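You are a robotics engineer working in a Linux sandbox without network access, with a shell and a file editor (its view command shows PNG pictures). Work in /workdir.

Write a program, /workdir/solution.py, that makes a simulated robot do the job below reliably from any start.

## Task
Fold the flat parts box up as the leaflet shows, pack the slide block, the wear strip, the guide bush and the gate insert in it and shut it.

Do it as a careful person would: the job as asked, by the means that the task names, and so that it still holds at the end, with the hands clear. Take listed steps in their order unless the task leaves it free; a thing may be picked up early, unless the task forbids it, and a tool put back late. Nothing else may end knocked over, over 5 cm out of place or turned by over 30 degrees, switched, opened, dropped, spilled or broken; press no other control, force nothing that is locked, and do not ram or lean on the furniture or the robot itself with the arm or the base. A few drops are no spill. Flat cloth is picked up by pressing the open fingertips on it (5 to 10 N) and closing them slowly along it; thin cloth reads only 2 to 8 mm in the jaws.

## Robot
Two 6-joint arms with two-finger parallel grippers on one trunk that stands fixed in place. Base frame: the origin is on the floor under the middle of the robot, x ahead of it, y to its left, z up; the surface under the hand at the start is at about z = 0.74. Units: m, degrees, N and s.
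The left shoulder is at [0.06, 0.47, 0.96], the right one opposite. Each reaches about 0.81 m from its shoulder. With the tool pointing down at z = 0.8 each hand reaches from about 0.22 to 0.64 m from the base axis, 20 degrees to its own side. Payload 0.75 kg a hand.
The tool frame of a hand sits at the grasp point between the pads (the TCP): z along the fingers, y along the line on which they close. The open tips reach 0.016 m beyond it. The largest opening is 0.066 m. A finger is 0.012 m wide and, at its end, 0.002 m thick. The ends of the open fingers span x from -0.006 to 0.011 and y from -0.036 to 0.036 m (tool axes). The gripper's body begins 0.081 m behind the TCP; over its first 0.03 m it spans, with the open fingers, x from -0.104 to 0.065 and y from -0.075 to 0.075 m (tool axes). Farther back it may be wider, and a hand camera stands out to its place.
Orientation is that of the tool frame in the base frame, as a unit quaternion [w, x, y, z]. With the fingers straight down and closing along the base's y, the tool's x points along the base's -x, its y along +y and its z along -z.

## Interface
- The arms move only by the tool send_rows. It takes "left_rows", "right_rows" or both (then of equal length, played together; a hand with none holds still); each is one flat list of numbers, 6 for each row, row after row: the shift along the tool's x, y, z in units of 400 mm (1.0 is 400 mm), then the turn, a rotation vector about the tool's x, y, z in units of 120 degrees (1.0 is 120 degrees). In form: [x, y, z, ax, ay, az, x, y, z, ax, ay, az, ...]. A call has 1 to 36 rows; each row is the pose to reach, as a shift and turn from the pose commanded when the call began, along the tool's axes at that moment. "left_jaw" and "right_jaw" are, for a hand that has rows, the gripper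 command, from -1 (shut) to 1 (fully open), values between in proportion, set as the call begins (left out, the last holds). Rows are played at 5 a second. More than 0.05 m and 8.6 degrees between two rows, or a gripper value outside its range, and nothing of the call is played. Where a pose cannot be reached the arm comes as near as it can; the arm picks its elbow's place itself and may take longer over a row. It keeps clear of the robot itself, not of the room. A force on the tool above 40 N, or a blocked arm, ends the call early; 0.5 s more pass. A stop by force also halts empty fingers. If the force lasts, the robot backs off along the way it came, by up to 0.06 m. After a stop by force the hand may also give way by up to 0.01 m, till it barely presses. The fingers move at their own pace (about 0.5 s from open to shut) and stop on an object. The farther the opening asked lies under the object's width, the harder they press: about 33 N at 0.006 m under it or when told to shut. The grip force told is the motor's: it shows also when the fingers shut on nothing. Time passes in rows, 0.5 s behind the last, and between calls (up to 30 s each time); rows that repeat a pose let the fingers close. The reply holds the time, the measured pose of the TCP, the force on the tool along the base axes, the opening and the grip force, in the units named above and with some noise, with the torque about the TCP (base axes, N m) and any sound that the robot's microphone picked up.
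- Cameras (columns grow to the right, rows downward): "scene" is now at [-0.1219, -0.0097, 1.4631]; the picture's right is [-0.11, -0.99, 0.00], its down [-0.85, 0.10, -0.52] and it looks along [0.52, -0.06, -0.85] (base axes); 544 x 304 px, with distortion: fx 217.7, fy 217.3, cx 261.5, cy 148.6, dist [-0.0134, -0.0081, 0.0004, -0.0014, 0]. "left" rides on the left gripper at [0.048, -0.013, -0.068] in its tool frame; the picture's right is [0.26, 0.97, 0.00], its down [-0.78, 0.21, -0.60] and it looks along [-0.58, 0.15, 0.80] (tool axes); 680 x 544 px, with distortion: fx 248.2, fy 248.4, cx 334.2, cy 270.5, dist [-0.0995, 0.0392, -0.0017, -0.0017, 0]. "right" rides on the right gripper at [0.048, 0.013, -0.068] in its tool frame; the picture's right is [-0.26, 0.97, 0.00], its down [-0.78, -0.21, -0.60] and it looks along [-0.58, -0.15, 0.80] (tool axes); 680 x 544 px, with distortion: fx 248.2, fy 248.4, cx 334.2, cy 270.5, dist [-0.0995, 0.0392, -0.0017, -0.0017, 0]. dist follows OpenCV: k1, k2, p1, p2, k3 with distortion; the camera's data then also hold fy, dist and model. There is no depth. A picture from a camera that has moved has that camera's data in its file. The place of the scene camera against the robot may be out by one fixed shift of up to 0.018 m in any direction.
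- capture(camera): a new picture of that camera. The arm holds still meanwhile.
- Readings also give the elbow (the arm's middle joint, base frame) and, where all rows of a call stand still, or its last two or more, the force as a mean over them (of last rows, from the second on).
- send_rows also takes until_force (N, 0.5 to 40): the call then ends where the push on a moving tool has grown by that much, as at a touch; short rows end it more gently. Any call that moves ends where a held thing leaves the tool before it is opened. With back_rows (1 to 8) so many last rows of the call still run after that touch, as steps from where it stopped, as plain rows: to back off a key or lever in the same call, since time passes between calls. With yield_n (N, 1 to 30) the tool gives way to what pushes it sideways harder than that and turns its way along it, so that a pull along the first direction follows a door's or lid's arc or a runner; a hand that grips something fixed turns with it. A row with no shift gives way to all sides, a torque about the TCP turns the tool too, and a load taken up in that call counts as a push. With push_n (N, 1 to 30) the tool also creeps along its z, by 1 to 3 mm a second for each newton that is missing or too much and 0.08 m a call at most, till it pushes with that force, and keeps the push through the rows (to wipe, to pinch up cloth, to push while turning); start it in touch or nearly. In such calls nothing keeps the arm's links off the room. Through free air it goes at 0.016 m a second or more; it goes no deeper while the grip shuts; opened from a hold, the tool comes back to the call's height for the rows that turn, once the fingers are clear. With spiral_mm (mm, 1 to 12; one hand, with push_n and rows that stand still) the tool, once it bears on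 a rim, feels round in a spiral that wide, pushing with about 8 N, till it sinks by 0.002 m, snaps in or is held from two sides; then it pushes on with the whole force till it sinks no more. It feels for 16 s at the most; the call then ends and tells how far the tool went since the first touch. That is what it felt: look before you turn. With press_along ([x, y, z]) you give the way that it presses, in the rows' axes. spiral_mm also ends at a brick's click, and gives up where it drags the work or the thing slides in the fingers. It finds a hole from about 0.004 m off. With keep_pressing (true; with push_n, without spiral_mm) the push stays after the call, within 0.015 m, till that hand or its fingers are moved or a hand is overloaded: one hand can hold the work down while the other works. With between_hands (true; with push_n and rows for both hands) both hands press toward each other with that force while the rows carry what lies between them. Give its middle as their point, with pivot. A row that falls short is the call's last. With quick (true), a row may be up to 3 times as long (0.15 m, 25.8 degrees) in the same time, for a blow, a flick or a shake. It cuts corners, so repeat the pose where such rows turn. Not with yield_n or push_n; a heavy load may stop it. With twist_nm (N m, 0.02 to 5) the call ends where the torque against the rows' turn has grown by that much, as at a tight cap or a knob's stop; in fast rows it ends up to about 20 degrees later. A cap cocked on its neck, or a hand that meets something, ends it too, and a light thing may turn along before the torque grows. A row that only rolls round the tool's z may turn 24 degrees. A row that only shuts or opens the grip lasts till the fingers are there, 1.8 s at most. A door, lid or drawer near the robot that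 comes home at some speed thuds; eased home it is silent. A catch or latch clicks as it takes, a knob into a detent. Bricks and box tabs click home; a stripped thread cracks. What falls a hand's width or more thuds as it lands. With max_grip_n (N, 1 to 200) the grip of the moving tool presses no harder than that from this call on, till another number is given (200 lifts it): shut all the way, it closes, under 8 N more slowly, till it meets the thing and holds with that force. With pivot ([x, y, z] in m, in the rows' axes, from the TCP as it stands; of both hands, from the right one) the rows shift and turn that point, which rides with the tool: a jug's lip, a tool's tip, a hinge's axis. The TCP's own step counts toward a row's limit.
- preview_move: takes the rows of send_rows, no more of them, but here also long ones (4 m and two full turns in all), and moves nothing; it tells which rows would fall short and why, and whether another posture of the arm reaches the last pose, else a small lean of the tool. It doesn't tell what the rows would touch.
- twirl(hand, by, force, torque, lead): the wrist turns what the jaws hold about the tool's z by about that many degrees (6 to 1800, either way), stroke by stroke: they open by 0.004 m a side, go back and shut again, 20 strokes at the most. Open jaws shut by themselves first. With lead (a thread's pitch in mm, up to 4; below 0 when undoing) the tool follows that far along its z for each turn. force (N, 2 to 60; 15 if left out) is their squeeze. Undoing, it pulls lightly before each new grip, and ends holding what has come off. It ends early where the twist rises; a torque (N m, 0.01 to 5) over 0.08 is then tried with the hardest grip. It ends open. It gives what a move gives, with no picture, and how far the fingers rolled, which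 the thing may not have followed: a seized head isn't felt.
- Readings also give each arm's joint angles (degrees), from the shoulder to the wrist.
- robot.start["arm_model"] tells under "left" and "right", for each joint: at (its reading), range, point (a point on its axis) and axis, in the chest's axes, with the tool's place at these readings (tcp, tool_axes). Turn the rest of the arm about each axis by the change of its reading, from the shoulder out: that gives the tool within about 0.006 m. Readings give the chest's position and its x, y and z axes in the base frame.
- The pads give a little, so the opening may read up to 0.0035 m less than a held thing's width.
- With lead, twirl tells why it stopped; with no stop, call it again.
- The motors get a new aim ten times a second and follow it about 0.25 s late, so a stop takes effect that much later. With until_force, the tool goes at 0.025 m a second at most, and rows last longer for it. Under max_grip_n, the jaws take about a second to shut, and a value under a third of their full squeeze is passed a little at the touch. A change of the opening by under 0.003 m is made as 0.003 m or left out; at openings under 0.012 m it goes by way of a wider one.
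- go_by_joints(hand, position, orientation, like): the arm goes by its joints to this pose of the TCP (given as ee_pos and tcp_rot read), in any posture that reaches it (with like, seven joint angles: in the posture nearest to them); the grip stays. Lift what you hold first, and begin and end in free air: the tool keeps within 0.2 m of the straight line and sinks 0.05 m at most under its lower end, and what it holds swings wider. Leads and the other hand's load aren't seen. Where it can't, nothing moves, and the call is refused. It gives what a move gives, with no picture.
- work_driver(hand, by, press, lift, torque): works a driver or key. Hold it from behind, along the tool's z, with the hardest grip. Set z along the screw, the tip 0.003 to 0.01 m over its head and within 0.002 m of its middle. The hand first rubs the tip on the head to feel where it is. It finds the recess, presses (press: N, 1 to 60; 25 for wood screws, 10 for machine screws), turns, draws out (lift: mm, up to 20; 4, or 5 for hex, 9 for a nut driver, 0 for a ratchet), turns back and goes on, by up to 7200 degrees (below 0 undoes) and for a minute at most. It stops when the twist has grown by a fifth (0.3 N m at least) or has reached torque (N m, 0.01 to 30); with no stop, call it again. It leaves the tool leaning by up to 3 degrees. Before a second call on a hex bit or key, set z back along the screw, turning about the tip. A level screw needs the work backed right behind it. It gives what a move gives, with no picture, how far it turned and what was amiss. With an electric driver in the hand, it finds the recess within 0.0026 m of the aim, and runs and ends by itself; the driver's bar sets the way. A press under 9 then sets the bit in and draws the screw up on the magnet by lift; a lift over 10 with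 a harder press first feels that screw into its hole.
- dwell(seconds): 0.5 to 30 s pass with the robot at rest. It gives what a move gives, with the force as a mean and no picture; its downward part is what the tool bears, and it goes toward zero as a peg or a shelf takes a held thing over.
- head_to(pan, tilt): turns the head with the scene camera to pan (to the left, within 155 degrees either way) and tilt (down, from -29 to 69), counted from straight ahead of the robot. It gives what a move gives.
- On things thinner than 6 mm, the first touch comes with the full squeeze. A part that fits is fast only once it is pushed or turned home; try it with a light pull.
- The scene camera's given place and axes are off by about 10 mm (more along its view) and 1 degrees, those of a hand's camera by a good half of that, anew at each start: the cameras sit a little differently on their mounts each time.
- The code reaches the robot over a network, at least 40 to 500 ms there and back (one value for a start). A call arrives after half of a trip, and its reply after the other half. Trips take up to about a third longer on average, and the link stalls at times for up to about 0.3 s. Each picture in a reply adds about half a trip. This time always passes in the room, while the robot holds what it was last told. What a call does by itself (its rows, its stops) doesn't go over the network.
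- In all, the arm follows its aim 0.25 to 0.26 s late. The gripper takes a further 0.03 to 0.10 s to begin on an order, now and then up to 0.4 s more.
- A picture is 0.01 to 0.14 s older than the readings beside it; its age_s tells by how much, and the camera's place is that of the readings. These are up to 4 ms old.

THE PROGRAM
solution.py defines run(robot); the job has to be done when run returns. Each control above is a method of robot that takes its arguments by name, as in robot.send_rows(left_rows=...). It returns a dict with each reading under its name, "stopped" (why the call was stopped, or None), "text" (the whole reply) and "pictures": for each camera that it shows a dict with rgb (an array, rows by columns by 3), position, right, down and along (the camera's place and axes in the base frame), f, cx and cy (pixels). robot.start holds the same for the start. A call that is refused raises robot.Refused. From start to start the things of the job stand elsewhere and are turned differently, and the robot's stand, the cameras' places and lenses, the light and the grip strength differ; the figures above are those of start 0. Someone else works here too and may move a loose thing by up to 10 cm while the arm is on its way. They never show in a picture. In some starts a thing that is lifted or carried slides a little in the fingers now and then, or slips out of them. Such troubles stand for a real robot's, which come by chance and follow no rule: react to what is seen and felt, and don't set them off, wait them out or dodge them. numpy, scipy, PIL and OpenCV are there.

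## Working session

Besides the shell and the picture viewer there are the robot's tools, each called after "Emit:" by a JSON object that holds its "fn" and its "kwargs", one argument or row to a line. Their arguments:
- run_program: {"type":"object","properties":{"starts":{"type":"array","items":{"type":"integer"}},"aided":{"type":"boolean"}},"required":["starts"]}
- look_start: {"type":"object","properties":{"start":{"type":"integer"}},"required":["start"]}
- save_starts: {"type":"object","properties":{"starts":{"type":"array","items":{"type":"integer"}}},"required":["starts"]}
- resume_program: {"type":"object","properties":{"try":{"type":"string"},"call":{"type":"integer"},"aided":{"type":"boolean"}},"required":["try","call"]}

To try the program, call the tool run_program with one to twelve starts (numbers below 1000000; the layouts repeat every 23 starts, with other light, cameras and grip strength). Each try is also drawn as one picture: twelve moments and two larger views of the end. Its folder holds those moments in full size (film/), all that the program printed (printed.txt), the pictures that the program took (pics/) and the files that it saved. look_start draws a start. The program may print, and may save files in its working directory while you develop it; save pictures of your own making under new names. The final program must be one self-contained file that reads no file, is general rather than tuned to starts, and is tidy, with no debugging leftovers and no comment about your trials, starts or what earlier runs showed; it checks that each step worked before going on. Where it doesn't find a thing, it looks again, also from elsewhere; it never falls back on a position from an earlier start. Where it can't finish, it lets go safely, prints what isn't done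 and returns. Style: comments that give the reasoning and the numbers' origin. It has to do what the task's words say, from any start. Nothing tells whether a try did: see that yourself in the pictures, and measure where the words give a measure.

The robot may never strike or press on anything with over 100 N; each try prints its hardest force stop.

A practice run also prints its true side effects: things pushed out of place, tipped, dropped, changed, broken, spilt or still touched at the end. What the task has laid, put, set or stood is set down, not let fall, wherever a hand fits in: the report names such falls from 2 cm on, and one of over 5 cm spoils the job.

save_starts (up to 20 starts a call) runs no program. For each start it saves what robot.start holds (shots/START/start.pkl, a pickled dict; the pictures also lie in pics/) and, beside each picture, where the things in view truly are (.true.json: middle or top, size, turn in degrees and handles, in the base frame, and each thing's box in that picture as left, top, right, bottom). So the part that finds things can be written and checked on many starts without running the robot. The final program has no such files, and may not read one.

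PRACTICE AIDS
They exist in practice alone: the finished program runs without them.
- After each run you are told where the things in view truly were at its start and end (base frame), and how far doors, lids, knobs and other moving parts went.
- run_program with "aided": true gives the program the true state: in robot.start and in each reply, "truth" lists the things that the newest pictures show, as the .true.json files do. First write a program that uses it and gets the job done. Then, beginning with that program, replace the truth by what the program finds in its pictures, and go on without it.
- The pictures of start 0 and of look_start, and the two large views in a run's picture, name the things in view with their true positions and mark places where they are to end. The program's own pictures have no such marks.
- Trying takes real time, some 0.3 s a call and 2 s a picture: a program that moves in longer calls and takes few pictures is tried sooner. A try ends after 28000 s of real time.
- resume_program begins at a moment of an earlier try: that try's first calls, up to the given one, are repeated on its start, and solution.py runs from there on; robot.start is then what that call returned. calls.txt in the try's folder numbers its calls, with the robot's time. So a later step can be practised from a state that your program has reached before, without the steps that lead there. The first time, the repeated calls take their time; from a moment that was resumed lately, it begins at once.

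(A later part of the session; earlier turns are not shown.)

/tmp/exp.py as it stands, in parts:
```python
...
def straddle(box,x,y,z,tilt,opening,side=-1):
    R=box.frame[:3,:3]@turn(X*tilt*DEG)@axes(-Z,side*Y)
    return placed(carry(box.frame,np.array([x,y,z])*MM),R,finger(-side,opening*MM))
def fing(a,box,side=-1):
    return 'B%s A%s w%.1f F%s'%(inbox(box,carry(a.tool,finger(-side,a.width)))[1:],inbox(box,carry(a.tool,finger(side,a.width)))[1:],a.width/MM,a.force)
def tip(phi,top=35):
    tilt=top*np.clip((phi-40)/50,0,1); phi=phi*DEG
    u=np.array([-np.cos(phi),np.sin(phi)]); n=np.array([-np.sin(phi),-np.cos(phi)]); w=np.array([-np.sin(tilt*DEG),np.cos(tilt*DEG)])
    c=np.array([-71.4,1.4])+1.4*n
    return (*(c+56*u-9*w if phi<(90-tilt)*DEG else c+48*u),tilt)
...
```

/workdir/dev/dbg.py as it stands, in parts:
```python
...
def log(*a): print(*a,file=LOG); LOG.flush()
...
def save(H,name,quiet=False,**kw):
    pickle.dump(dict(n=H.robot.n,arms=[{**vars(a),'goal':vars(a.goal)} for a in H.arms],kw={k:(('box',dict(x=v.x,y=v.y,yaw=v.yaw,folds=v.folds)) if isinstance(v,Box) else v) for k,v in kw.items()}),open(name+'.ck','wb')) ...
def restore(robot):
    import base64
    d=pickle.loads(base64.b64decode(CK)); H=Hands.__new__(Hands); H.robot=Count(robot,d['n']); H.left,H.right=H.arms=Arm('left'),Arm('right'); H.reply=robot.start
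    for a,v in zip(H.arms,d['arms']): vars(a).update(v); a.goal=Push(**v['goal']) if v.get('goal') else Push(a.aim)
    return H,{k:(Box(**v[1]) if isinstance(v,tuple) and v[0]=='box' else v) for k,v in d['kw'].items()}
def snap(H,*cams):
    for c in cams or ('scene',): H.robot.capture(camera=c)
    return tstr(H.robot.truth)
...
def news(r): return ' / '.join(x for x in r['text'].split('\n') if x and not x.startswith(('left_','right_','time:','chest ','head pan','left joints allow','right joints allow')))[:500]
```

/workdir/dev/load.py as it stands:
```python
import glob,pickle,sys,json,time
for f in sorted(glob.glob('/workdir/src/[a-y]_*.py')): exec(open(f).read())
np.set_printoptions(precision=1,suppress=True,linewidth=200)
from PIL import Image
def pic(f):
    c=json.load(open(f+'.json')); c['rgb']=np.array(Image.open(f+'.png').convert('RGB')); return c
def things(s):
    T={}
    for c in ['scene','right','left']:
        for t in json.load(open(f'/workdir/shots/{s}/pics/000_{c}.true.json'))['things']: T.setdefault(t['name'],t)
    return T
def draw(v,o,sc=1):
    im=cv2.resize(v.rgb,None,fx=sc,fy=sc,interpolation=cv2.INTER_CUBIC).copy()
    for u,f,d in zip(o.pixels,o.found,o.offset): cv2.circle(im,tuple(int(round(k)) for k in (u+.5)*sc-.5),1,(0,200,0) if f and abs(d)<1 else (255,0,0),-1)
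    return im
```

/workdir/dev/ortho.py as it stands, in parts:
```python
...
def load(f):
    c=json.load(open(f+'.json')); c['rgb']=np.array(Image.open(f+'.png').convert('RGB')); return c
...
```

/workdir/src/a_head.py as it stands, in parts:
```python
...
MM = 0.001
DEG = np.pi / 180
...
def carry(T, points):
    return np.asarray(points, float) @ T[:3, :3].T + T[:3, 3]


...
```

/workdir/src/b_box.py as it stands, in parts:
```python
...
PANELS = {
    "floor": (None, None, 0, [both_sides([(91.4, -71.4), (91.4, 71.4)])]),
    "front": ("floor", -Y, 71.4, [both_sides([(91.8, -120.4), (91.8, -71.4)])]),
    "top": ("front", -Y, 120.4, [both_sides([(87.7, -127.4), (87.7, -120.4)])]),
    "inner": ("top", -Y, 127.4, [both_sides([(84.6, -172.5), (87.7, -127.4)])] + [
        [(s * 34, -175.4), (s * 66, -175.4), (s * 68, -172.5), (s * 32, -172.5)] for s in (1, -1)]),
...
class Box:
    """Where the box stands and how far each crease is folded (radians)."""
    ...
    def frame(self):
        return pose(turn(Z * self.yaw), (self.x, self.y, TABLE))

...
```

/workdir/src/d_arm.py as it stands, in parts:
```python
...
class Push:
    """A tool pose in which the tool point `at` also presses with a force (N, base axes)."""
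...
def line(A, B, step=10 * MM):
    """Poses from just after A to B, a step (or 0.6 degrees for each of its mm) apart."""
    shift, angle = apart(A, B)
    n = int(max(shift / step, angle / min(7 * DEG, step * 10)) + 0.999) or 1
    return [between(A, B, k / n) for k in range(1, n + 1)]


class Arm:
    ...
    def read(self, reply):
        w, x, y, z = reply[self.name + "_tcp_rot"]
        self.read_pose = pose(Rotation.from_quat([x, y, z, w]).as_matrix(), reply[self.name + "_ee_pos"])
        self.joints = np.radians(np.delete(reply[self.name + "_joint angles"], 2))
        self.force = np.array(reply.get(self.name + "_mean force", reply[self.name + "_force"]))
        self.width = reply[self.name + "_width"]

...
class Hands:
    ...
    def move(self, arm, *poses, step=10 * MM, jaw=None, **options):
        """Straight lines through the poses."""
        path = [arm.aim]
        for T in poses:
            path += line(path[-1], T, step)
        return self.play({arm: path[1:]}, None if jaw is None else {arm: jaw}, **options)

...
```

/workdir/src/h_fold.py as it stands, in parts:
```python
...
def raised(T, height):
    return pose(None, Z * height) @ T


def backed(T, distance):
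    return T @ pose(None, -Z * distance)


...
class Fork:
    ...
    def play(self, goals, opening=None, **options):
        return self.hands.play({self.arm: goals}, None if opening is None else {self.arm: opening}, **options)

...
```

```bash
cd /workdir; cat src/e_see.py; cat dev/dbg.py dev/lib.py dev/e.py dev/x.sh dev/last.sh; cat /tmp/t.py | head -60
```

```text
# ---------------------------------------------------------------- finding and following the box
GRID = 4 * MM
MAP_X, MAP_Y = np.arange(0.0, 0.95, GRID), np.arange(-0.8, 0.5, GRID)


def top_view(view, image, height=TABLE):
    """An image of a view laid onto a level plane (rows along x, columns along y), and where it is valid."""
    gx, gy = np.meshgrid(MAP_X, MAP_Y, indexing="ij")
    pixels = view.project(np.stack([gx, gy, 0 * gx + height], -1))
    u = pixels.astype(np.float32)
    return cv2.remap(image, u[..., 0], u[..., 1], cv2.INTER_LINEAR), view.shows(pixels)


def paleness(view):
    """Top view of how much less yellow than the table's wood each place is: 0 wood, 1 card."""
    rgb, valid = top_view(view, view.rgb.astype(np.float32))
    tint = np.log((rgb[..., 2] + 5) / (rgb[..., 0] + 5))
    middle = valid & (np.abs(MAP_X - 0.48) < 0.2)[:, None] & (np.abs(MAP_Y + 0.2) < 0.35)
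    wood, card = np.percentile(tint[middle], [20, 85])
    return (tint - wood) / (card - wood), rgb, valid


def stamp(outlines, yaw, size):
    """Outlines (mm) turned by yaw, filled on a square of map cells with the origin in its middle."""
    image = np.zeros((size, size), np.uint8)
    for outline in outlines:
        cells = np.array(outline) * MM @ turn(Z * yaw)[:2, :2].T / GRID + size // 2
        cv2.fillPoly(image, [np.round(cells[:, ::-1] * 16).astype(np.int32)], 1, shift=4)
    return image


def best_stamp(evidence, outlines, yaws, size):
    """Place (x, y, yaw) where outlines hold most positive evidence and a 20 mm band round them least."""
    best = (-np.inf,)
    for yaw in yaws:
        inside = stamp(outlines, yaw, size)
        template = 2.0 * inside - cv2.dilate(inside, np.ones((11, 11), np.uint8))
        template[cv2.erode(inside, np.ones((11, 11), np.uint8)) > 0] = 0.3
        fit = cv2.filter2D(evidence.astype(np.float32), -1, template.astype(np.float32), borderType=cv2.BORDER_CONSTANT)
        i, j = np.unravel_index(fit.argmax(), fit.shape)
        best = max(best, (fit[i, j] / np.abs(template).sum(), MAP_X[i], MAP_Y[j], yaw))
    return best


def find_blank(view):
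    """The flat blank in a scene picture, or None."""
    pale, rgb, valid = paleness(view)
    bright = rgb[..., 2] > 0.62 * np.percentile(rgb[..., 2][valid], 97)
    evidence = np.where(bright, np.clip(4 * (pale - 0.5), -1, 1), -1) * valid
    outlines = [piece for name in PANELS for piece in PANELS[name][3]]
    match, x, y, yaw = best_stamp(evidence, outlines, np.radians(np.arange(-180, 180, 3)), 171)
    return Box(x, y, yaw) if match > 0.4 else None


def align_camera(view, box, slack):
    """Correct a view's camera so that the box's borders fit; returns how many do, and the covariance.

    A coarse search over shifts of up to `slack` on the table comes first, as the blank has many
    parallel edges that a local fit could confuse."""
    outline = Outline(view, box)
    if len(outline.local) < 40:
        return 0, None

    def contrast(shift):
        return border_score(view, outline, view.project(carry(box.changed(shift=shift).frame, outline.local)), 4)

    shifts = np.arange(-slack, slack + MM, 5 * MM)
    turns = np.arange(-slack, slack + MM, 15 * MM) * 3.5
    shift = max(((dx, dy, da) for dx in shifts for dy in shifts for da in turns), key=contrast)
    view.camera = box.frame @ inverse(box.changed(shift=shift).frame) @ view.camera
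    poses = box.panel_poses()
    for reach in (16, 10, 6, 4, 3, 2):
        outline = Outline(view, box)
        outline.snap(reach)
        x = np.zeros(6)
        for _ in range(3):
            weights = 1 / np.hypot(1, outline.misfit(poses, view.camera @ nudge(x)) * 3 / reach)
            x, covariance = least_squares(
                lambda x: np.r_[outline.misfit(poses, view.camera @ nudge(x)) * weights, x[:3] / 0.01, x[3:] / 0.05], x, 1)
        view.camera = view.camera @ nudge(x)
    return np.mean(outline.found & (np.abs(outline.offset) < 1)), covariance


def finger_edges():
    """Points on the three straight borders that each open fingertip shows its hand's camera."""
    edges = []
    for s in (1, -1):
        near, far = finger(s) + 4.9 * MM * X, finger(s) - 5 * MM * X
        inner, outer = np.array([-0.34, 0.09 * s, -1]) * MM, np.array([0.23, 0.37 * s, -1]) * MM
        back = near + 1.6 * MM * s * Y
        edges += [(near - 2 * MM * X, far + 2 * MM * X), (far + 3 * inner, far + 38 * inner), (back + 2 * outer, back + 20 * outer)]
    return np.array([np.linspace(a, b, 12) for a, b in edges]) + 0.3 * MM * Z


class FingerPicture:
    """The black fingers against the brightest background that any of a hand's pictures had."""

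    def __init__(self, arm, views):
        self.arm, self.view, self.points = arm, views[0], finger_edges()
        self.image = cv2.GaussianBlur(np.max([v.rgb.mean(2) for v in views], 0), (0, 0), 0.7)
        shifts = np.stack(np.meshgrid(*[np.arange(-n, n + 1, 2) * MM for n in (12, 12, 30)]), -1).reshape(-1, 3)
        self.mount_error = np.r_[max(shifts, key=self.contrast), 0, 0, 0]
        for reach in (6, 3):
            pixels, self.normals = self.borders(self.mount_error)
            steps = np.arange(-reach, reach + 0.1, 0.25)
            level = self.view.sample(self.image, pixels[:, :, None] + steps[:, None] * self.normals[:, :, None])
            self.targets = pixels + steps[2:-2][np.abs(level[..., 4:] - level[..., :-4]).argmax(-1)][..., None] * self.normals
            self.trust = 1
            for _ in range(2):
                self.mount_error, _ = least_squares(lambda x: np.r_[self.misfit(x), x / MOUNT_SPREAD], self.mount_error, 2)
                self.trust = 1 / np.hypot(1, self.misfit(self.mount_error) / self.trust)

    def borders(self, mount_error):
        pixels = self.view.project(self.points, self.arm.mount @ nudge(mount_error))
        along = pixels[:, -1:] - pixels[:, :1]
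        return pixels, along[..., ::-1] * [1, -1] / np.linalg.norm(along, axis=-1, keepdims=True)

    def contrast(self, shift):
        pixels, normals = self.borders(np.r_[shift, 0, 0, 0])
        return np.abs(self.view.sample(self.image, pixels + 4 * normals) - self.view.sample(self.image, pixels - 4 * normals)).sum()

    def misfit(self, mount_error):
        return np.sum((self.borders(mount_error)[0] - self.targets) * self.normals, -1).ravel() * self.trust


# How far the joints' zeros and a camera's seat may be out: the robot's description gives 2 to 6
# degrees at the hand, and about 6 mm (more along the view) and 0.6 degrees at the mount.
ZERO_SPREAD = np.radians([1.2, 1.2, 1.2, 3, 3, 3])
MOUNT_SPREAD = np.r_[4 * MM, 4 * MM, 10 * MM, [0.7 * DEG] * 3]


class Sighting:
    """A hand camera's pose as the flat blank showed it, beside the readings of that moment."""

    def __init__(self, arm, view, box, covariance):
        self.arm, self.joints, self.read_pose = arm, arm.joints, arm.read_pose
        self.camera_in_box = inverse(box.frame) @ view.camera
        spread = 4 * covariance + np.diag([0.4 * MM] * 3 + [0.12 * DEG] * 3) ** 2
        self.weights = np.linalg.inv(np.linalg.cholesky(spread))

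    def misfit(self, box, errors):
        tool = self.arm.corrected(self.joints, self.read_pose, errors[:6])
        miss = inverse(box.frame @ self.camera_in_box) @ tool @ self.arm.mount @ nudge(errors[6:])
        return self.weights @ np.r_[miss[:3, 3], rotvec_of(miss[:3, :3])]


def adjust(arms, box, sightings, fingers):
    """Fit the joints' zeros, the cameras' seats and the blank's place to all sightings at once."""
    spread = np.r_[0.05, 0.05, 0.2, np.tile(np.r_[ZERO_SPREAD, MOUNT_SPREAD], len(arms))]

    def misfits(x):
        errors, moved = dict(zip(arms, x[3:].reshape(-1, 12))), box.changed(shift=x[:3])
        return [s.misfit(moved, errors[s.arm]) for s in sightings] + [f.misfit(errors[f.arm][6:]) for f in fingers]

    x = np.concatenate([np.zeros(3)] + [np.r_[arm.zero_errors, arm.mount_error] for arm in arms])
    trust = np.ones(len(sightings) + len(fingers))
    for _ in range(3):
        x, _ = least_squares(lambda x: np.concatenate([x / spread] + [m * w for m, w in zip(misfits(x), trust)]), x, 1)
        trust = [1 / np.hypot(1, np.sqrt(np.mean(m ** 2)) / 2) for m in misfits(x)]
    for arm, errors in zip(arms, x[3:].reshape(-1, 12)):
        arm.zero_errors, arm.mount_error = errors[:6], errors[6:]
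    return box.changed(shift=x[:3])
import pickle, time, json
np.set_printoptions(precision=1,suppress=True,linewidth=200)
LOG=open('log.txt','w')
def log(*a): print(*a,file=LOG); LOG.flush()
SHORT={'right side':'RS','left side':'LS','back wall':'BW','front wall':'FW','wall top':'WT','inner wall':'IW','right back ear':'RBE','left back ear':'LBE','right front ear':'RFE','left front ear':'LFE','lid':'LID','lid flap':'FLAP','right lid wing':'RW','left lid wing':'LW'}
TRUE={'right side':'right side','left side':'left side','back wall':'back','front wall':'front','wall top':'top','inner wall':'inner','right back ear':'right back ear','left back ear':'left back ear','right front ear':'right front ear','left front ear':'left front ear','lid':'lid','lid flap':'flap','right lid wing':'right wing','left lid wing':'left wing'}
def tstr(r):
    o=[]
    for t in r.get('truth') or []:
        n=t['name'].replace('flat parts box','').strip()
        if n=='': o.insert(0,'[%.0f %.0f %.0f y%d t%s]'%(*(np.array(t['centre'])*1000),t['yaw'],t['tilt']))
        elif 'now' in t and abs(t['now'])>1.5: o.append('%s=%d'%(SHORT[n],round(t['now'])))
    return ' '.join(o)
def true_box(r,old=None):
    T={t['name'].replace('flat parts box','').strip():t for t in r.get('truth') or []}
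    if '' not in T: return old
    t=T['']; yaw=t['yaw']*DEG
    f=dict(old.folds) if old else {}
    f.update({TRUE[n]:t['now']*DEG for n,t in T.items() if n in TRUE})
    return Box(T['']['centre'][0],T['']['centre'][1],yaw,f)
class Count:
    def __init__(s,r,n=0): s.r=r; s.n=n; s.start=r.start; s.Refused=r.Refused; s.truth=r.start
    def __getattr__(s,k):
        f=getattr(s.r,k)
        def g(**kw):
            r=f(**kw); s.n+=1
            if r.get('truth'): s.truth=r
            return r
        return g
def save(H,name,quiet=False,**kw):
    pickle.dump(dict(n=H.robot.n,arms=[{**vars(a),'goal':vars(a.goal)} for a in H.arms],kw={k:(('box',dict(x=v.x,y=v.y,yaw=v.yaw,folds=v.folds)) if isinstance(v,Box) else v) for k,v in kw.items()}),open(name+'.ck','wb')); log('  ck',H.robot.n) if quiet else log('CHECKPOINT',name,H.robot.n,'t=%.0f'%H.reply['time'])
def restore(robot):
    import base64
    d=pickle.loads(base64.b64decode(CK)); H=Hands.__new__(Hands); H.robot=Count(robot,d['n']); H.left,H.right=H.arms=Arm('left'),Arm('right'); H.reply=robot.start
    for a,v in zip(H.arms,d['arms']): vars(a).update(v); a.goal=Push(**v['goal']) if v.get('goal') else Push(a.aim)
    return H,{k:(Box(**v[1]) if isinstance(v,tuple) and v[0]=='box' else v) for k,v in d['kw'].items()}
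def snap(H,*cams):
    for c in cams or ('scene',): H.robot.capture(camera=c)
    return tstr(H.robot.truth)
def inbox(box,p): return carry(inverse(box.frame),p)/MM

def bstr(b): return '[%.1f %.1f y%.1f] '%(b.x/MM,b.y/MM,b.yaw/DEG)+' '.join('%s=%d'%(SHORT[k],round(b.folds[n]/DEG)) for k,n in TRUE.items() if abs(b.folds[n])>1.5*DEG)
NV=[0]
def keep(H,v,box=None):
    NV[0]+=1; pickle.dump(dict(rgb=v.rgb,focal=v.focal,centre=v.centre,dist=v.dist,camera=v.camera,truth=H.robot.truth.get('truth'),box=box and dict(x=box.x,y=box.y,yaw=box.yaw,folds=box.folds)),open('view%03d.pkl'%H.robot.n,'wb'))
def overview(H,a,box,at=(0,.05,0),height=.2):
    target=carry(box.frame,at); best=None
    for roll in np.radians(np.arange(0,360,30)):
        R=axes(-Z,heading(roll)); T=placed(target-R@turn(-Y*22*DEG)@Z*(height+.084),R,a.mount[:3,3])
        if a.ease(T)>.1 and body_corners(T)[:,0].min()>DECK_EDGE:
            c=np.abs(a.solve(T)-a.joints).max()
            if best is None or c<best[0]: best=(c,T)
    H.go(a,best[1]); H.set_jaws(a,OPEN,max_grip_n=200); return H.look(a)
def cheat(H,a,box,**k):
    v=overview(H,a,box,**k); keep(H,v,box); t=true_box(H.robot.truth,box)
    off=getattr(cheat,'off',None)
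    b=box.changed(t.folds) if off is None or t is box else t.changed(shift=off)
    b=refine([v],b,[n for n in CREASES if abs(b.folds[n])>2*DEG],reaches=(12,8,5,3,2))
    if off is None: cheat.off=(b.x-t.x,b.y-t.y,0)
    log('  seen',bstr(b),'fit %.2f'%b.fit,'| true',tstr(H.robot.truth)); return b

PICS=[False]
def tips(f,what):
    a=f.arm; o=[]
    for sd in (-f.side,f.side):
        p=carry(a.tool,finger(sd,a.width))-f.pin; o.append('(%.1f %.1f)'%((p@f.out-f.inset)/MM,(p[2]+CARD)/MM))
    log('     ',what,'A',o[0],'B',o[1],'w %.1f g %.1f'%(a.width/MM,f.hands.reply[a.name+'_grasp_force']),a.force,(snap(f.hands,a.name),f.hands.robot.n) if PICS[0] else '')
OFF=[-.006,.001,0]
def see(H,a,box,unsure=None,slack=20*MM):
    H.set_jaws(a,OPEN,max_grip_n=200); v=H.look(a); keep(H,v,box)
    b=follow([v],box,unsure,slack)
    log('seen',bstr(b),'fit %.2f'%b.fit,'| true',tstr(H.robot.truth))
    t=true_box(H.robot.truth,box)
    if b.fit<.75 or any(abs(t.folds[n]-b.folds[n])>8*DEG for n in CREASES):
        b=refine([v],t.changed(shift=OFF),[n for n in CREASES if abs(t.folds[n])>2*DEG],reaches=(12,8,5,3,2)); log('  CHEAT',bstr(b),'fit %.2f'%b.fit)
    save(H,'%03d'%H.robot.n,box=b,quiet=True)
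    return b
def news(r): return ' / '.join(x for x in r['text'].split('\n') if x and not x.startswith(('left_','right_','time:','chest ','head pan','left joints allow','right joints allow')))[:500]
def deg(**k): return {n.replace('_',' '):v*DEG for n,v in k.items()}
def hover(H,a,box,name,along):
    T=raised(Fork(H,a,box,name,along,13*MM).goal(0,OPEN).T,HOVER)
    if apart(a.aim,T)[0]>.03 or apart(a.aim,T)[1]>.12: H.go(a,T)
def raise_panel(H,a,box,name,along):
    for i in range(5):
        hover(H,a,box,name,along)
        box=see(H,a,box,{name:(box.folds[name]-6*DEG,(30 if name=='top' else 60)*DEG)} if i else None,slack=28*MM)
        if box.folds[name]+(box.folds['inner'] if name=='top' else 0)>20*DEG: return box
        pump(H,a,box,name,along)
    raise GiveUp(name)
def shift_box(H,a,box,x,y,yaw):
    gs=[]
    for name in ('right side','left side'):
        up=box.changed({name:88*DEG}); there=Box(x,y,yaw*DEG,up.folds)
        g=edge_grip(H,a,name,0,[blend(up,there,k/4) for k in range(5)]); gs.append((g.ease,name,g,up,there))
    _,name,g,up,there=max(gs,key=lambda k:k[0]); log('shift by',name,g.ease/DEG)
    H.go(a,raised(g.tool(up),.08)); box=see(H,a,box); rest=box.folds[name]; up=box.changed({name:88*DEG})
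    g.take(up,44*MM); g.bring(Box(x,y,yaw*DEG,up.folds),1,15*MM); g.release(44*MM)
    return see(H,a,g.box.changed({name:rest}))
def pin_pose(l,p):
    to=(l.shoulder-p)*[1,1,0]
    for t in range(20,60,3):
        T=placed(p,leaning(t*DEG,to,np.cross(to,Z)),TIP+X*4*MM*0)
        if l.ease(T)>8*DEG: log('pin lean',t,l.solve(T)/DEG); return T
    raise GiveUp('pin')
def straddle(box,x,y,z,tilt,opening,side=-1):
    R=box.frame[:3,:3]@turn(X*tilt*DEG)@axes(-Z,side*Y)
    return placed(carry(box.frame,np.array([x,y,z])*MM),R,finger(-side,opening*MM))
def fing(a,box,side=-1):
    return 'B%s A%s w%.1f F%s'%(inbox(box,carry(a.tool,finger(-side,a.width)))[1:],inbox(box,carry(a.tool,finger(side,a.width)))[1:],a.width/MM,a.force)
def tip(phi,top=35):
    tilt=top*np.clip((phi-40)/50,0,1); phi=phi*DEG
    u=np.array([-np.cos(phi),np.sin(phi)]); n=np.array([-np.sin(phi),-np.cos(phi)]); w=np.array([-np.sin(tilt*DEG),np.cos(tilt*DEG)])
    c=np.array([-71.4,1.4])+1.4*n
    return (*(c+56*u-9*w if phi<(90-tilt)*DEG else c+48*u),tilt)
def edge_press(H,l,box,press=15,along=0.,lean=26,opening=46):
    Rb=box.frame[:3,:3]
    R=Rb@leaning(lean*DEG,-X,Y)
    if R[:,0]@Rb[:,0]<0: R=Rb@leaning(lean*DEG,-X,-Y)
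    def T(angle): return placed(carry(box.changed({'left side':angle}).panel_poses()['left side'],[-.1407,along,CARD/2]),R)
    a0=box.folds['left side']; log('press ease',l.ease(T(a0))/DEG,l.ease(T(90*DEG))/DEG,l.solve(T(a0))/DEG)
    H.go(l,raised(T(a0),.06)); H.move(l,raised(T(a0),.006),jaw=opening*MM,step=15*MM); H.settle(l); log('  before',H.lag(l)/MM)
    H.play({l:[T(a0),Push(T(a0),-3*Z),Push(T(a0),-4*Z)]+[Push(T(t),-5*Z) for t in np.linspace(a0,89*DEG,4)]+[Push(T(89*DEG),-press*Z)]*2})
    log('  pressed',H.lag(l)/MM,l.force,snap(H,'left'))
    return box.changed({'left side':89*DEG})
def run(robot):
    H,kw=restore(robot); box=kw['box']; a=H.right; l=H.left
    x=12
    H.go(a,raised(straddle(box,x,-135,0,0,66),.12))
    box=edge_press(H,l,box)
    box=see(H,a,box)
    save(H,'held',box=box)
    Yb=box.frame[:3,1]
    H.move(a,straddle(box,x,-146,60,3,66),straddle(box,x,-144,35,3,66),straddle(box,x,-135,6,3,66),step=15*MM); H.settle(a); log(fing(a,box))
    def st(*a_,jaw=None,f=0,d=0,**o):
        assert H.play({a:[Push(straddle(box,x,*w),Yb*f-Z*d) for w in a_]},None if jaw is None else {a:jaw*MM},**o); log(snap(H,'right'),fing(a,box),H.lag(l)/MM,news(H.reply))
    st((-134,0,3,66),(-131,0,3,66),(-128,0,3,66),(-128,0,3,66),f=3,d=2)
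    def tip2(ph):
        y,z,t=tip(ph); return y-.5,z+9*np.clip(1-ph/40,0,1)-1.4*np.clip(1-ph/40,0,1),max(t,3)
    st(*[(*tip2(ph),66) for ph in np.arange(0,31,3)],f=3)
    st(*[(*tip2(ph),66) for ph in np.arange(34,87,4)],f=1.5)
    y,z,_=tip(86)
    save(H,'upright',box=box)
    st(*[(y,z,35,w) for w in (40,34)],jaw=34,f=1)
    assert a.width<.04
    st(*[(y,z-4*k/6,35-20*k/6,34) for k in range(1,7)],f=1)
    st(*[(y,z-4-5*k/6,15-15*k/6,34) for k in range(1,7)],f=1)
    st(*[(y,z,0,24) for z in (38,33,28)],jaw=24,f=1)
    st(*[(y,z,0,15) for z in (25,22,18)],jaw=15,f=1)
    save(H,'hook',box=box)
    st(*[(-72.8,15,0,10)]*5,jaw=0,max_grip_n=15)
    st(*[(-72.8,15,0,10)]*5,jaw=0,max_grip_n=200)
    save(H,'squeezed',box=box)
#!/bin/bash
cd /workdir; cat dev/lib.py dev/e.py > /tmp/exp.py; dev/build.sh /tmp/exp.py $1
#!/bin/bash
d=$(ls -d /workdir/runs/* | tail -1); echo $d; cat $d/log.txt; tail -5 $d/printed.txt
exec(open('/workdir/dev/load.py').read()); exec(open('/workdir/dev/lib.py').read())
l=Arm('left'); r=Arm('right')
def balls(T,w):
    B=[(0,y,-100,26) for y in (-50,-25,0,25,50)]+[(-50,0,-110,30),(-78,0,-110,30),(45,0,-88,25)]+[(0,0,z,40) for z in (-140,-180,-220)]
    B+=[(x,s*(w/2+d),z,d) for s in (1,-1) for x,z,d in ((3,10,4),(2,-5,8),(0,-25,13),(0,-50,18),(0,-70,20))]
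    B=np.array(B)*MM; return carry(T,B[:,:3]),B[:,3]
def gap(T,w,U,v):
    (p,a),(q,b)=balls(T,w),balls(U,v); return (np.linalg.norm(p[:,None]-q,axis=2)-a[:,None]-b).min()/MM
def rimgap(T,w,box,names):
    P=box.panel_poses(); q=np.vstack([carry(P[n],RIMS[n][0]) for n in names]); p,a=balls(T,w)
    return (np.linalg.norm(p[:,None]-q,axis=2)-a[:,None]).min()/MM
base=deg(left_side=73,right_side=73,left_back_ear=83,right_back_ear=83,left_front_ear=83,right_front_ear=83)
for st in ((.35,-.2,-95),(.35,-.2,-85),(.34,-.2,-88)):
  b=Box(st[0],st[1],st[2]*DEG,base); print(st)
  for x in (20,45):
   R=[(straddle(b,x,*tip(ph),66),66) for ph in (30,60,90)]+[(straddle(b,x,-73,49,35,34),34),(straddle(b,x,-73,40,0,34),34),(straddle(b,x,-73,15,0,10),10)]
   S=[b.changed(s) for s in (deg(top=5,inner=92),deg(front=65,top=8,inner=52))]
   g=edge_grip(None,r,'inner',(x+10)*MM,S,(1,)); g2=edge_grip(None,r,'inner',(x+10)*MM,S,(-1,))
   for px,py in ((-45,35),(-45,20),(-35,35)):
    p=carry(b.frame,[px*MM,py*MM,CARD]); to=unit((l.shoulder-p)*[1,1,0])
    for swing in (0,20):
     d=turn(-Z*swing*DEG)@to
     for t in range(20,50,2):
        T=placed(p,leaning(t*DEG,d,np.cross(d,Z)))
        if l.ease(T)>7*DEG: break
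     else: continue
     w=20
     print('  x',x,'pin',px,py,'swing',swing,'lean',t,'D405 z %.0f'%(carry(T,[-.08,0,-.11])[2]/MM-740),'straddle',np.array([gap(T,w,U,v) for U,v in R]),'pull',np.array([gap(T,w,k.tool(S[1]),2) for k in (g,g2)]),'%.0f %.0f'%(g.ease/DEG,g2.ease/DEG),
        'box',np.array([rimgap(T,w,b.changed(f),['left side','left back ear','left front ear','inner']) for f in ({},deg(left_side=90,left_back_ear=83),deg(front=90,top=5,inner=72))]))
```

```bash
cd /workdir; for r in 033 034 035 036 037 038 039; do echo == $r; ls runs/${r}_start0 | tr '\n' ' '; echo; done; cut -c1-260 runs/038_start0/log.txt; cut -c1-260 runs/037_start0/log.txt; cat dev/build.sh
```

```text
== 033
281.ck 300.ck calls.txt film film.png log.txt pics printed.txt solution.py up.ck view281.pkl view300.pkl 
== 034
calls.txt film film.png hook.ck log.txt pics printed.txt solution.py squeezed.ck 
== 035
calls.txt film film.png log.txt pics printed.txt solution.py 
== 036
calls.txt film film.png log.txt pics printed.txt solution.py 
== 037
calls.txt film film.png log.txt pics printed.txt solution.py upright.ck 
== 038
calls.txt film film.png log.txt pics printed.txt solution.py upright.ck 
== 039
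279.ck 290.ck calls.txt film film.png log.txt pics printed.txt solution.py up.ck upright.ck view279.pkl view290.pkl 
B[-129.7   19.2] A[-63.9  19.3] w65.8 F[0.9 2.1 4.9]
[375 -192 745 y-91 t2] LS=74 IW=72 WT=5 FW=68 RFE=83 LBE=83 LFE=84 RS=72 RBE=83 B[-74.   49.2] A[-20.   87.2] w66.1 F[-2.3  2.   5.2] [-13.   -9.2  -5.9] 
CHECKPOINT upright 307 t=456
[378 -191 745 y-91 t2] LS=74 IW=98 WT=-5 FW=60 RFE=83 LBE=83 LFE=84 RS=72 RBE=83 B[-76.4  45.9] A[-37.8  73.2] w47.3 F[-2.2  1.   4.7] [-14.5 -10.   -4.9] 
[366 -190 743 y-92 t1] LS=82 IW=99 FW=87 LFE=125 RFE=131 LBE=83 RS=82 RBE=83 B[-65.5  51.2] A[-18.3  53.4] w47.3 F[-2.6 -2.5 18.3] [-5.9 -7.9 -2.8] 
[367 -190 745 y-92 t3] LS=83 IW=100 WT=-2 FW=88 LFE=127 RFE=133 LBE=83 RS=83 RBE=83 B[-67.5  47.7] A[-20.3  50.1] w47.3 F[-2.  -5.5 39.6] [-4.7 -7.4 -2.5] 
   STOP stops so far: 1, the hardest at 40 N / stopped in row 2 (right hand): the force on the tool passed its limit at 40 N (the readings are from after the stop); the commanded pose is now the measured one
B[-128.9   17.6] A[-63.1  17.7] w65.8 F[2.1 0.9 4.1]
[358 -203 742 y-96 t0] IW=64 LS=64 WT=4 FW=87 RFE=94 LFE=101 LBE=83 RS=71 RBE=83 B[-74.6  47.6] A[-13.4  72.5] w66.1 F[-7.2 -4.4  1.5] [-3.6 -0.1  1.9] 
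CHECKPOINT upright 307 t=454
[359 -203 741 y-95 t0] IW=66 LS=64 WT=2 FW=88 RFE=95 LFE=103 LBE=83 RS=72 RBE=83 B[-72.9  47.4] A[-25.   67.3] w51.8 F[-3.1 -2.2  5.6] [-3.5 -0.1  1.9] 
   STOP stopped in row 4 (right hand): the held thing left the tool; the commanded pose is now the measured one
#!/bin/bash
# build.sh exp.py [checkpoint.ck] : sources + debug helpers + experiment
cd /workdir; for f in src/[a-y]_*.py dev/dbg.py "$1"; do cat $f; echo; echo; done > solution.py
if [ -n "$2" ]; then echo "CK='$(base64 -w0 $2)'" >> solution.py; python3 -c "import pickle;print('resume call',pickle.load(open('$2','rb'))['n'])"; fi
python3 -m py_compile solution.py && rm -rf __pycache__
```

```bash
cd /workdir; cut -c1-260 runs/039_start0/log.txt; awk '/^def run/,/^CK=/' runs/039_start0/solution.py | grep -v '^CK='
```

```text
left ease 4.772726073140798
   grip width 1.8 [-10.4  15.7   2.2] [ 0.   0.4 -0.6]
seen [350.1 -203.0 y-95.2] RS=73 LS=73 WT=5 IW=72 RBE=83 LBE=83 RFE=83 LFE=83 fit 0.76 | true [358 -203 742 y-95 t0] LS=72 LBE=83 LFE=84 IW=72 RFE=83 WT=5 RS=72
  ck 279
[ 0.  -0.5  0.1]
   grip width 1.8 [ 0.1 -0.3  3.8] [0.3 2.2 2. ]
[379 -198 754 y-94 t6] LS=63 IW=87 WT=7 RFE=83 FW=32 LBE=83 LFE=84 RS=72 BW=4 RBE=83 [-15.6  -6.1   4.5] [ 7.1 -7.8  0.2] [-21.9 -12.4  -0.3]
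seen [356.4 -199.8 y-94.8] RS=73 LS=73 FW=17 WT=6 IW=70 RBE=83 LBE=83 RFE=83 LFE=84 fit 0.90 | true [364 -200 741 y-95 t0] LS=72 LBE=83 LFE=84 IW=72 RFE=83 WT=6 FW=15 RS=72
  ck 290
CHECKPOINT up 290 t=436
B[-131.2    6.7] A[-65.4   6.9] w65.8 F[1.4 2.5 4. ]
[368 -198 741 y-94 t0] LS=72 IW=68 WT=5 FW=85 RFE=92 LBE=83 LFE=92 RS=71 RBE=83 B[-73.3  49.8] A[-19.1  87.6] w66.1 F[-3.3  1.7  5.1] [-8.8 -4.7  0.3] 
CHECKPOINT upright 295 t=446
[370 -199 742 y-93 t0] LS=73 IW=67 WT=4 FW=85 RFE=90 LBE=83 LFE=90 RS=72 RBE=83 B[-70.1  50.8] A[-42.2  70.7] w34.3 F[0.9 0.6 4.6] [-8.8 -4.3  0.2] 
   STOP stops so far: 1, the hardest at 42 N / stopped in row 6 (right hand): the force on the tool passed its limit at 42 N (the readings are from after the stop); the commanded pose is now the measured one
def run(robot):
    H,kw=restore(robot); box=kw['box']; a=H.right; l=H.left
    S=[box.changed(s) for s in (deg(top=5,inner=92),deg(front=70,top=10,inner=55))]
    g=edge_grip(H,a,'inner',.03,S)
    H.go(a,raised(g.tool(S[0]),.09))
    held=box.changed(deg(left_side=72))
    h=max((edge_grip(H,l,'left side',0,[held],(s,)) for s in (1,-1)),key=lambda h:-h.tool(held)[:3,0]@box.frame[:3,1]); log('left ease',h.ease/DEG)
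    H.go(l,raised(backed(h.tool(held),.04),.05)); h.take(held,44*MM); h.bring(held,8)
    box=see(H,a,held); log(H.lag(l)/MM)
    g.take(box.changed(deg(top=5,inner=92)),44*MM)
    for s in (deg(front=70,top=8,inner=57),):
        g.bring(g.box.changed(s),0); log(snap(H,'right'),a.force,H.lag(a)/MM,H.lag(l)/MM)
    g.bring(g.box.changed(deg(front=40,top=6,inner=70)))
    g.release(44*MM); box=see(H,a,g.box,{'front':(10*DEG,70*DEG)})
    save(H,'up',box=box)
    Yb=box.frame[:3,1]
    p=tip(box.folds['front']/DEG); x=20
    T=straddle(box,x,p[0]-6,p[1],0,66)
    H.go(a,raised(T,.085)); H.move(a,raised(T,.02),step=20*MM); H.move(a,T); H.settle(a); log(fing(a,box))
    def st(*a_,jaw=None,f=0,**o):
        assert H.play({a:[Push(straddle(box,x,*w),Yb*f) for w in a_]},None if jaw is None else {a:jaw*MM},**o); log(snap(H,'right'),fing(a,box),H.lag(l)/MM,news(H.reply))
    st(*[(*tip(ph),66) for ph in np.arange(30,91,4)],f=1)
    y,z,_=tip(90)
    save(H,'upright',box=box)
    st(*[(y,z,35,w) for w in (40,34)],jaw=34,f=1)
    assert a.width<.04
    st(*[(y,z-9*k/6,35-35*k/6,34) for k in range(1,7)],f=1)
    st(*[(y,z,0,24) for z in (38,33,28)],jaw=24,f=1)
    st(*[(y,z,0,15) for z in (25,22,18)],jaw=15,f=1)
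    save(H,'hook',box=box)
    st(*[(-72.8,15,0,10)]*5,jaw=0,max_grip_n=15)
    st(*[(-72.8,15,0,10)]*5,jaw=0,max_grip_n=200)
    save(H,'squeezed',box=box)
```

View /workdir/runs/039_start0/film.png

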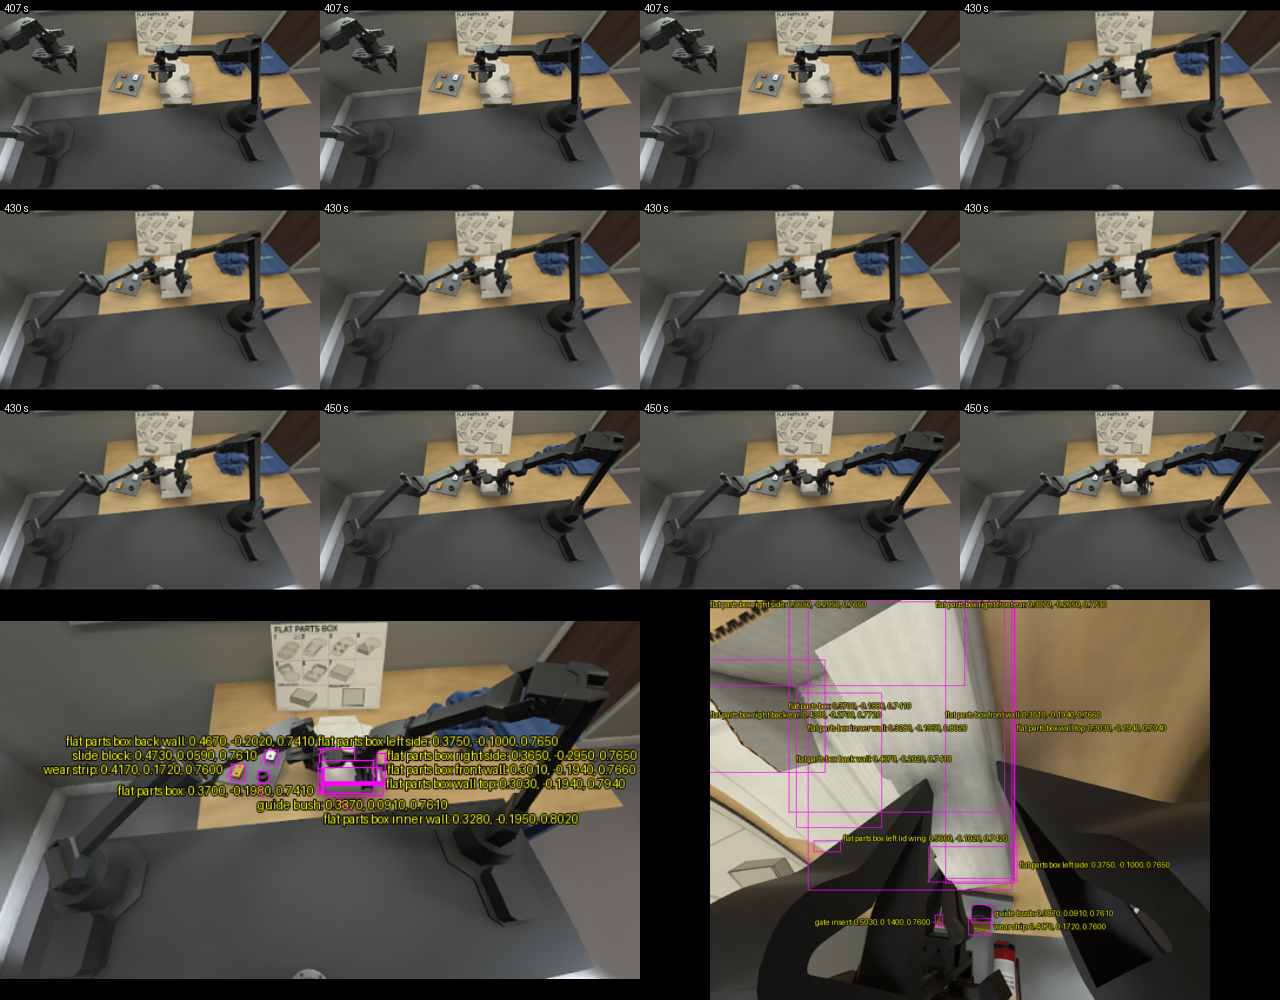

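```bash
cd /workdir; cat > dev/e.py <<'EOF'
def run(robot):
    H,kw=restore(robot); box=kw['box']; a=H.right; l=H.left
    x=20
    Yb=box.frame[:3,1]
    def st(*a_,jaw=None,f=0,d=0,**o):
        assert H.play({a:[Push(straddle(box,x,*w),Yb*f-Z*d) for w in a_]},None if jaw is None else {a:jaw*MM},**o); log(snap(H,'right'),fing(a,box),news(H.reply))
    y,z,_=tip(90)
    st(*[(y,z,35,w) for w in (40,34)],jaw=34,f=1)
    st(*[(y,z-3*k/4,35-17*k/4,34) for k in range(1,5)],f=1)
    T=l.aim
    H.play({l:[T,T]},{l:50*MM}); log('left open',snap(H,'right'))
    H.move(l,backed(T,.05),raised(backed(T,.05),.05)); log('left gone',snap(H,'right'))
    save(H,'free',box=box)
    st(*[(y,z-3-6*k/6,18-18*k/6,34) for k in range(1,7)],f=1)
    st(*[(y,z,0,24) for z in (38,33,28)],jaw=24,f=1)
    st(*[(y,z,0,15) for z in (25,22,18)],jaw=15,f=1)
    save(H,'hook',box=box)
    st(*[(-72.8,15,0,10)]*5,jaw=0,max_grip_n=15)
    st(*[(-72.8,15,0,10)]*5,jaw=0,max_grip_n=200)
    save(H,'squeezed',box=box)
EOF
dev/x.sh runs/039_start0/upright.ck
```

```text
resume call 295
```

Emit:
{"fn": "resume_program", "kwargs": {
  "try": "039_start0",
  "call": 295,
  "aided": true
}}

```text
start 0: the program crashed; ended at 457 s after 9 calls; force stops 1, the hardest at 40 N; side effects: rb inner is still touched; picture: runs/041_start0/film.png
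truly, at the start (base frame, m): flat parts box middle [0.352, -0.146, 0.741], turned -98.0 degrees; slide block middle [0.473, 0.059, 0.761], turned 160.0 degrees; flat parts box inside top [0.354, -0.146, 0.743], turned -98.0 degrees; wear strip middle [0.417, 0.172, 0.76], turned 160.0 degrees; guide bush middle [0.387, 0.091, 0.761], turned 160.0 degrees; gate insert middle [0.503, 0.14, 0.76], turned 160.0 degrees; flat parts box right side middle [0.336, -0.261, 0.741], turned to 0.0 degrees (shut 90.0, open 0.0); flat parts box back wall middle [0.448, -0.159, 0.741], turned to -0.0 degrees (shut 90.0, open 0.0); flat parts box right back ear middle [0.431, -0.274, 0.741], turned to 0.0 degrees (shut 90.0, open 0.0); flat parts box front wall middle [0.257, -0.132, 0.741], turned to -0.0 degrees (shut 90.0, open 0.0); flat parts box right front ear middle [0.239, -0.247, 0.741], turned to -0.0 degrees (shut 90.0, open 0.0); grey kit board middle [0.449, 0.123, 0.746], turned 160.0 degrees; flat parts box wall top middle [0.23, -0.128, 0.741], turned to -0.0 degrees (shut 90.0, open 0.0); flat parts box left side middle [0.369, -0.031, 0.741], turned to 0.0 degrees (shut 90.0, open 0.0); flat parts box lid middle [0.538, -0.172, 0.741], turned to 0.0 degrees (shut 90.0, open 0.0); flat parts box right lid wing middle [0.526, -0.277, 0.741], turned to 0.0 degrees (shut 90.0, open 0.0)
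truly, at the end (base frame, m): flat parts box middle [0.374, -0.195, 0.741], turned -93.0 degrees; slide block middle [0.473, 0.059, 0.761], turned 160.0 degrees; flat parts box inside top [0.375, -0.195, 0.743], turned -93.0 degrees; wear strip middle [0.417, 0.172, 0.76], turned 160.0 degrees; guide bush middle [0.387, 0.091, 0.761], turned 160.0 degrees; gate insert middle [0.503, 0.14, 0.76], turned 160.0 degrees; flat parts box inner wall middle [0.331, -0.192, 0.798], turned to 74.1 degrees (shut 90.0, open 0.0); flat parts box wall top middle [0.307, -0.191, 0.794], turned to 9.3 degrees (shut 90.0, open 0.0); flat parts box front wall middle [0.304, -0.191, 0.766], turned to 94.0 degrees (shut 90.0, open 0.0); flat parts box right front ear middle [0.311, -0.261, 0.772], turned to 107.6 degrees (shut 90.0, open 0.0); flat parts box left front ear middle [0.318, -0.121, 0.772], turned to 107.5 degrees (shut 90.0, open 0.0); flat parts box right side middle [0.368, -0.291, 0.766], turned to 77.0 degrees (shut 90.0, open 0.0); flat parts box left side middle [0.379, -0.098, 0.766], turned to 76.9 degrees (shut 90.0, open 0.0); flat parts box left back ear middle [0.449, -0.128, 0.771], turned to 82.6 degrees (shut 90.0, open 0.0); flat parts box right back ear middle [0.441, -0.269, 0.771], turned to 83.2 degrees (shut 90.0, open 0.0); flat parts box back wall middle [0.47, -0.2, 0.742], turned to 0.1 degrees (shut 90.0, open 0.0)
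truly, parts that move: flat parts box right side turns from 90 (shut) to 0 (open) degrees: 0 at the start, 0 to 77 on the way, 77 at the end; flat parts box back wall turns from 90 (shut) to 0 (open) degrees: -0 at the start, -0 to 4.2 on the way, 0.1 at the end; flat parts box right back ear turns from 90 (shut) to 0 (open) degrees: 0 at the start, 0 to 83.2 on the way, 83.2 at the end; flat parts box front wall turns from 90 (shut) to 0 (open) degrees: -0 at the start, -0 to 94 on the way, 94 at the end; flat parts box right front ear turns from 90 (shut) to 0 (open) degrees: -0 at the start, -0 to 107.7 on the way, 107.6 at the end; flat parts box wall top turns from 90 (shut) to 0 (open) degrees: -0 at the start, -0 to 9.4 on the way, 9.3 at the end; flat parts box left side turns from 90 (shut) to 0 (open) degrees: 0 at the start, 0 to 76.9 on the way, 76.9 at the end; flat parts box lid turns from 90 (shut) to 0 (open) degrees: 0 at the start, 0 to 0 on the way, 0 at the end
Traceback (most recent call last):
  File "solution.py", line 1179, in run
    st(*[(y,z-3-6*k/6,18-18*k/6,34) for k in range(1,7)],f=1)
    ~~^^^^^^^^^^^^^^^^^^^^^^^^^^^^^^^^^^^^^^^^^^^^^^^^^^^^^^^
  File "solution.py", line 1171, in st
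    assert H.play({a:[Push(straddle(box,x,*w),Yb*f-Z*d) for w in a_]},None if jaw is None else {a:jaw*MM},**o); log(snap(H,'right'),fing(a,box),news(H.reply))
           ~~~~~~^^^^^^^^^^^^^^^^^^^^^^^^^^^^^^^^^^^^^^^^^^^^^^^^^^^^^^^^^^^^^^^^^^^^^^^^^^^^^^^^^^^^^^^^^^^^^
AssertionError
```

```bash
cd /workdir; dev/last.sh | cut -c1-300 | head -70
```

```text
/workdir/runs/041_start0
[370 -199 742 y-93 t0] LS=73 IW=67 WT=4 FW=85 RFE=91 LBE=83 LFE=90 RS=72 RBE=83 B[-69.6  51. ] A[-41.7  70.9] w34.3 F[-0.2  0.1  5.1] 
[370 -198 741 y-93 t0] LS=74 IW=68 WT=4 FW=94 RFE=104 LFE=104 LBE=83 RS=74 RBE=83 B[-64.3  54.2] A[-31.6  65.8] w34.7 F[-3.6 -7.  13.3] 
left open [370 -198 741 y-93 t0] LS=74 IW=71 WT=4 FW=93 LFE=104 RFE=104 LBE=83 RS=74 RBE=83
left gone [370 -198 741 y-93 t0] IW=74 WT=5 FW=92 RFE=103 LFE=103 RS=75 LS=75 LBE=83 RBE=83
CHECKPOINT free 303 t=454
   STOP stops so far: 1, the hardest at 40 N / stopped in row 6 (right hand): the force on the tool passed its limit at 40 N (the readings are from after the stop); the commanded pose is now the measured one
    ~~^^^^^^^^^^^^^^^^^^^^^^^^^^^^^^^^^^^^^^^^^^^^^^^^^^^^^^^
  File "solution.py", line 1171, in st
    assert H.play({a:[Push(straddle(box,x,*w),Yb*f-Z*d) for w in a_]},None if jaw is None else {a:jaw*MM},**o); log(snap(H,'right'),fing(a,box),news(H.reply))
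           ~~~~~~^^^^^^^^^^^^^^^^^^^^^^^^^^^^^^^^^^^^^^^^^^^^^^^^^^^^^^^^^^^^^^^^^^^^^^^^^^^^^^^^^^^^^^^^^^^^^
AssertionError
```

```bash
cd /workdir; ls shots/0 shots/0/pics; python3 - <<'EOF'
import json,glob,numpy as np,cv2
f=sorted(glob.glob('shots/0/pics/*scene*.true.json'))[0]
d=json.load(open(f)); 
L=d if isinstance(d,list) else d.get('things',d)
for t in L:
    if 'flat parts box ' not in t['name']: print(t)
EOF
```

```text
shots/0:
pics
start.pkl

shots/0/pics:
000_left.json
000_left.png
000_left.true.json
000_right.json
000_right.png
000_right.true.json
000_scene.json
000_scene.png
000_scene.true.json
{'name': 'flat parts box', 'centre': [0.352, -0.146, 0.741], 'size': [0.183, 0.143, 0.003], 'yaw': -98.0, 'tilt': 0, 'foot_top_z': [0.74, 0.743], 'box': [260, 122, 308, 152]}
{'name': 'slide block', 'centre': [0.473, 0.059, 0.761], 'size': [0.05, 0.032, 0.018], 'yaw': 160.0, 'tilt': 0, 'foot_top_z': [0.752, 0.77], 'box': [225, 108, 236, 121]}
{'name': 'wear strip', 'centre': [0.417, 0.172, 0.76], 'size': [0.054, 0.028, 0.016], 'yaw': 160.0, 'tilt': 0, 'foot_top_z': [0.752, 0.768], 'box': [196, 121, 208, 135]}
{'name': 'guide bush', 'centre': [0.387, 0.091, 0.761], 'size': [0.036, 0.036, 0.018], 'yaw': 160.0, 'tilt': 0, 'foot_top_z': [0.752, 0.77], 'box': [219, 127, 228, 137]}
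{'name': 'gate insert', 'centre': [0.503, 0.14, 0.76], 'size': [0.034, 0.034, 0.017], 'yaw': 160.0, 'tilt': 0, 'foot_top_z': [0.752, 0.769], 'box': [206, 106, 217, 115]}
{'name': 'grey kit board', 'centre': [0.449, 0.123, 0.746], 'size': [0.19, 0.2, 0.012], 'yaw': 160.0, 'tilt': 0, 'foot_top_z': [0.74, 0.752], 'box': [184, 101, 245, 147]}
```

```bash
cd /workdir; cat > dev/layouts.py <<'EOF'
import json,numpy as np
LAY=[]
for s in range(23):
    d=json.load(open(f'/workdir/shots/{s}/pics/000_scene.true.json')); L=d if isinstance(d,list) else d.get('things',d)
    LAY.append({t['name']:t for t in L})
def rect(t):
    a=np.radians(t['yaw']); R=np.array([[np.cos(a),-np.sin(a)],[np.sin(a),np.cos(a)]]); w,h=np.array(t['size'][:2])/2
    return np.array([[w,h],[-w,h],[-w,-h],[w,-h]])@R.T+t['centre'][:2]
EOF
python3 - <<'EOF'
exec(open('/workdir/dev/load.py').read()); exec(open('/workdir/dev/layouts.py').read())
S=400; ims=[]
def px(P): P=np.asarray(P); return np.round(np.c_[(0.33-P[:,1])*S*.8,(0.72-P[:,0])*S*.8]).astype(np.int32)
for s,L in enumerate(LAY):
    im=np.full((190,300,3),255,np.uint8)
    for y in np.arange(-.6,.4,.1): cv2.line(im,*map(tuple,px([[0,y],[1,y]])),(150,150,150) if abs(y)<.01 else (225,225,225))
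    for x in np.arange(.2,.8,.1): cv2.line(im,*map(tuple,px([[x,-1],[x,1]])),(225,225,225))
    c=px([[.06,.47]])[0]
    for r in (.6,.68): cv2.circle(im,tuple(c),int(r*S*.8),(0,180,0))
    t=L['flat parts box']; b=Box(*t['centre'][:2],t['yaw']*DEG)
    for n in PANELS:
        for p in PANELS[n][3]: cv2.polylines(im,[px(carry(b.frame,np.c_[np.array(p)*MM,np.zeros(len(p))])[:,:2])],True,(200,100,0))
    for n,t in L.items():
        if not n.startswith('flat parts'): cv2.polylines(im,[px(rect(t))],True,(0,0,0) if 'board' in n else (0,0,255))
    cv2.putText(im,str(s),(3,15),0,.5,(0,0,0)); cv2.rectangle(im,(0,0),(299,189),(0,0,0)); ims.append(im)
ims.append(np.full_like(im,255))
cv2.imwrite('/tmp/lay.png',np.vstack([np.hstack(ims[i:i+4]) for i in range(0,24,4)]))
EOF
```

```text
(no output)
```

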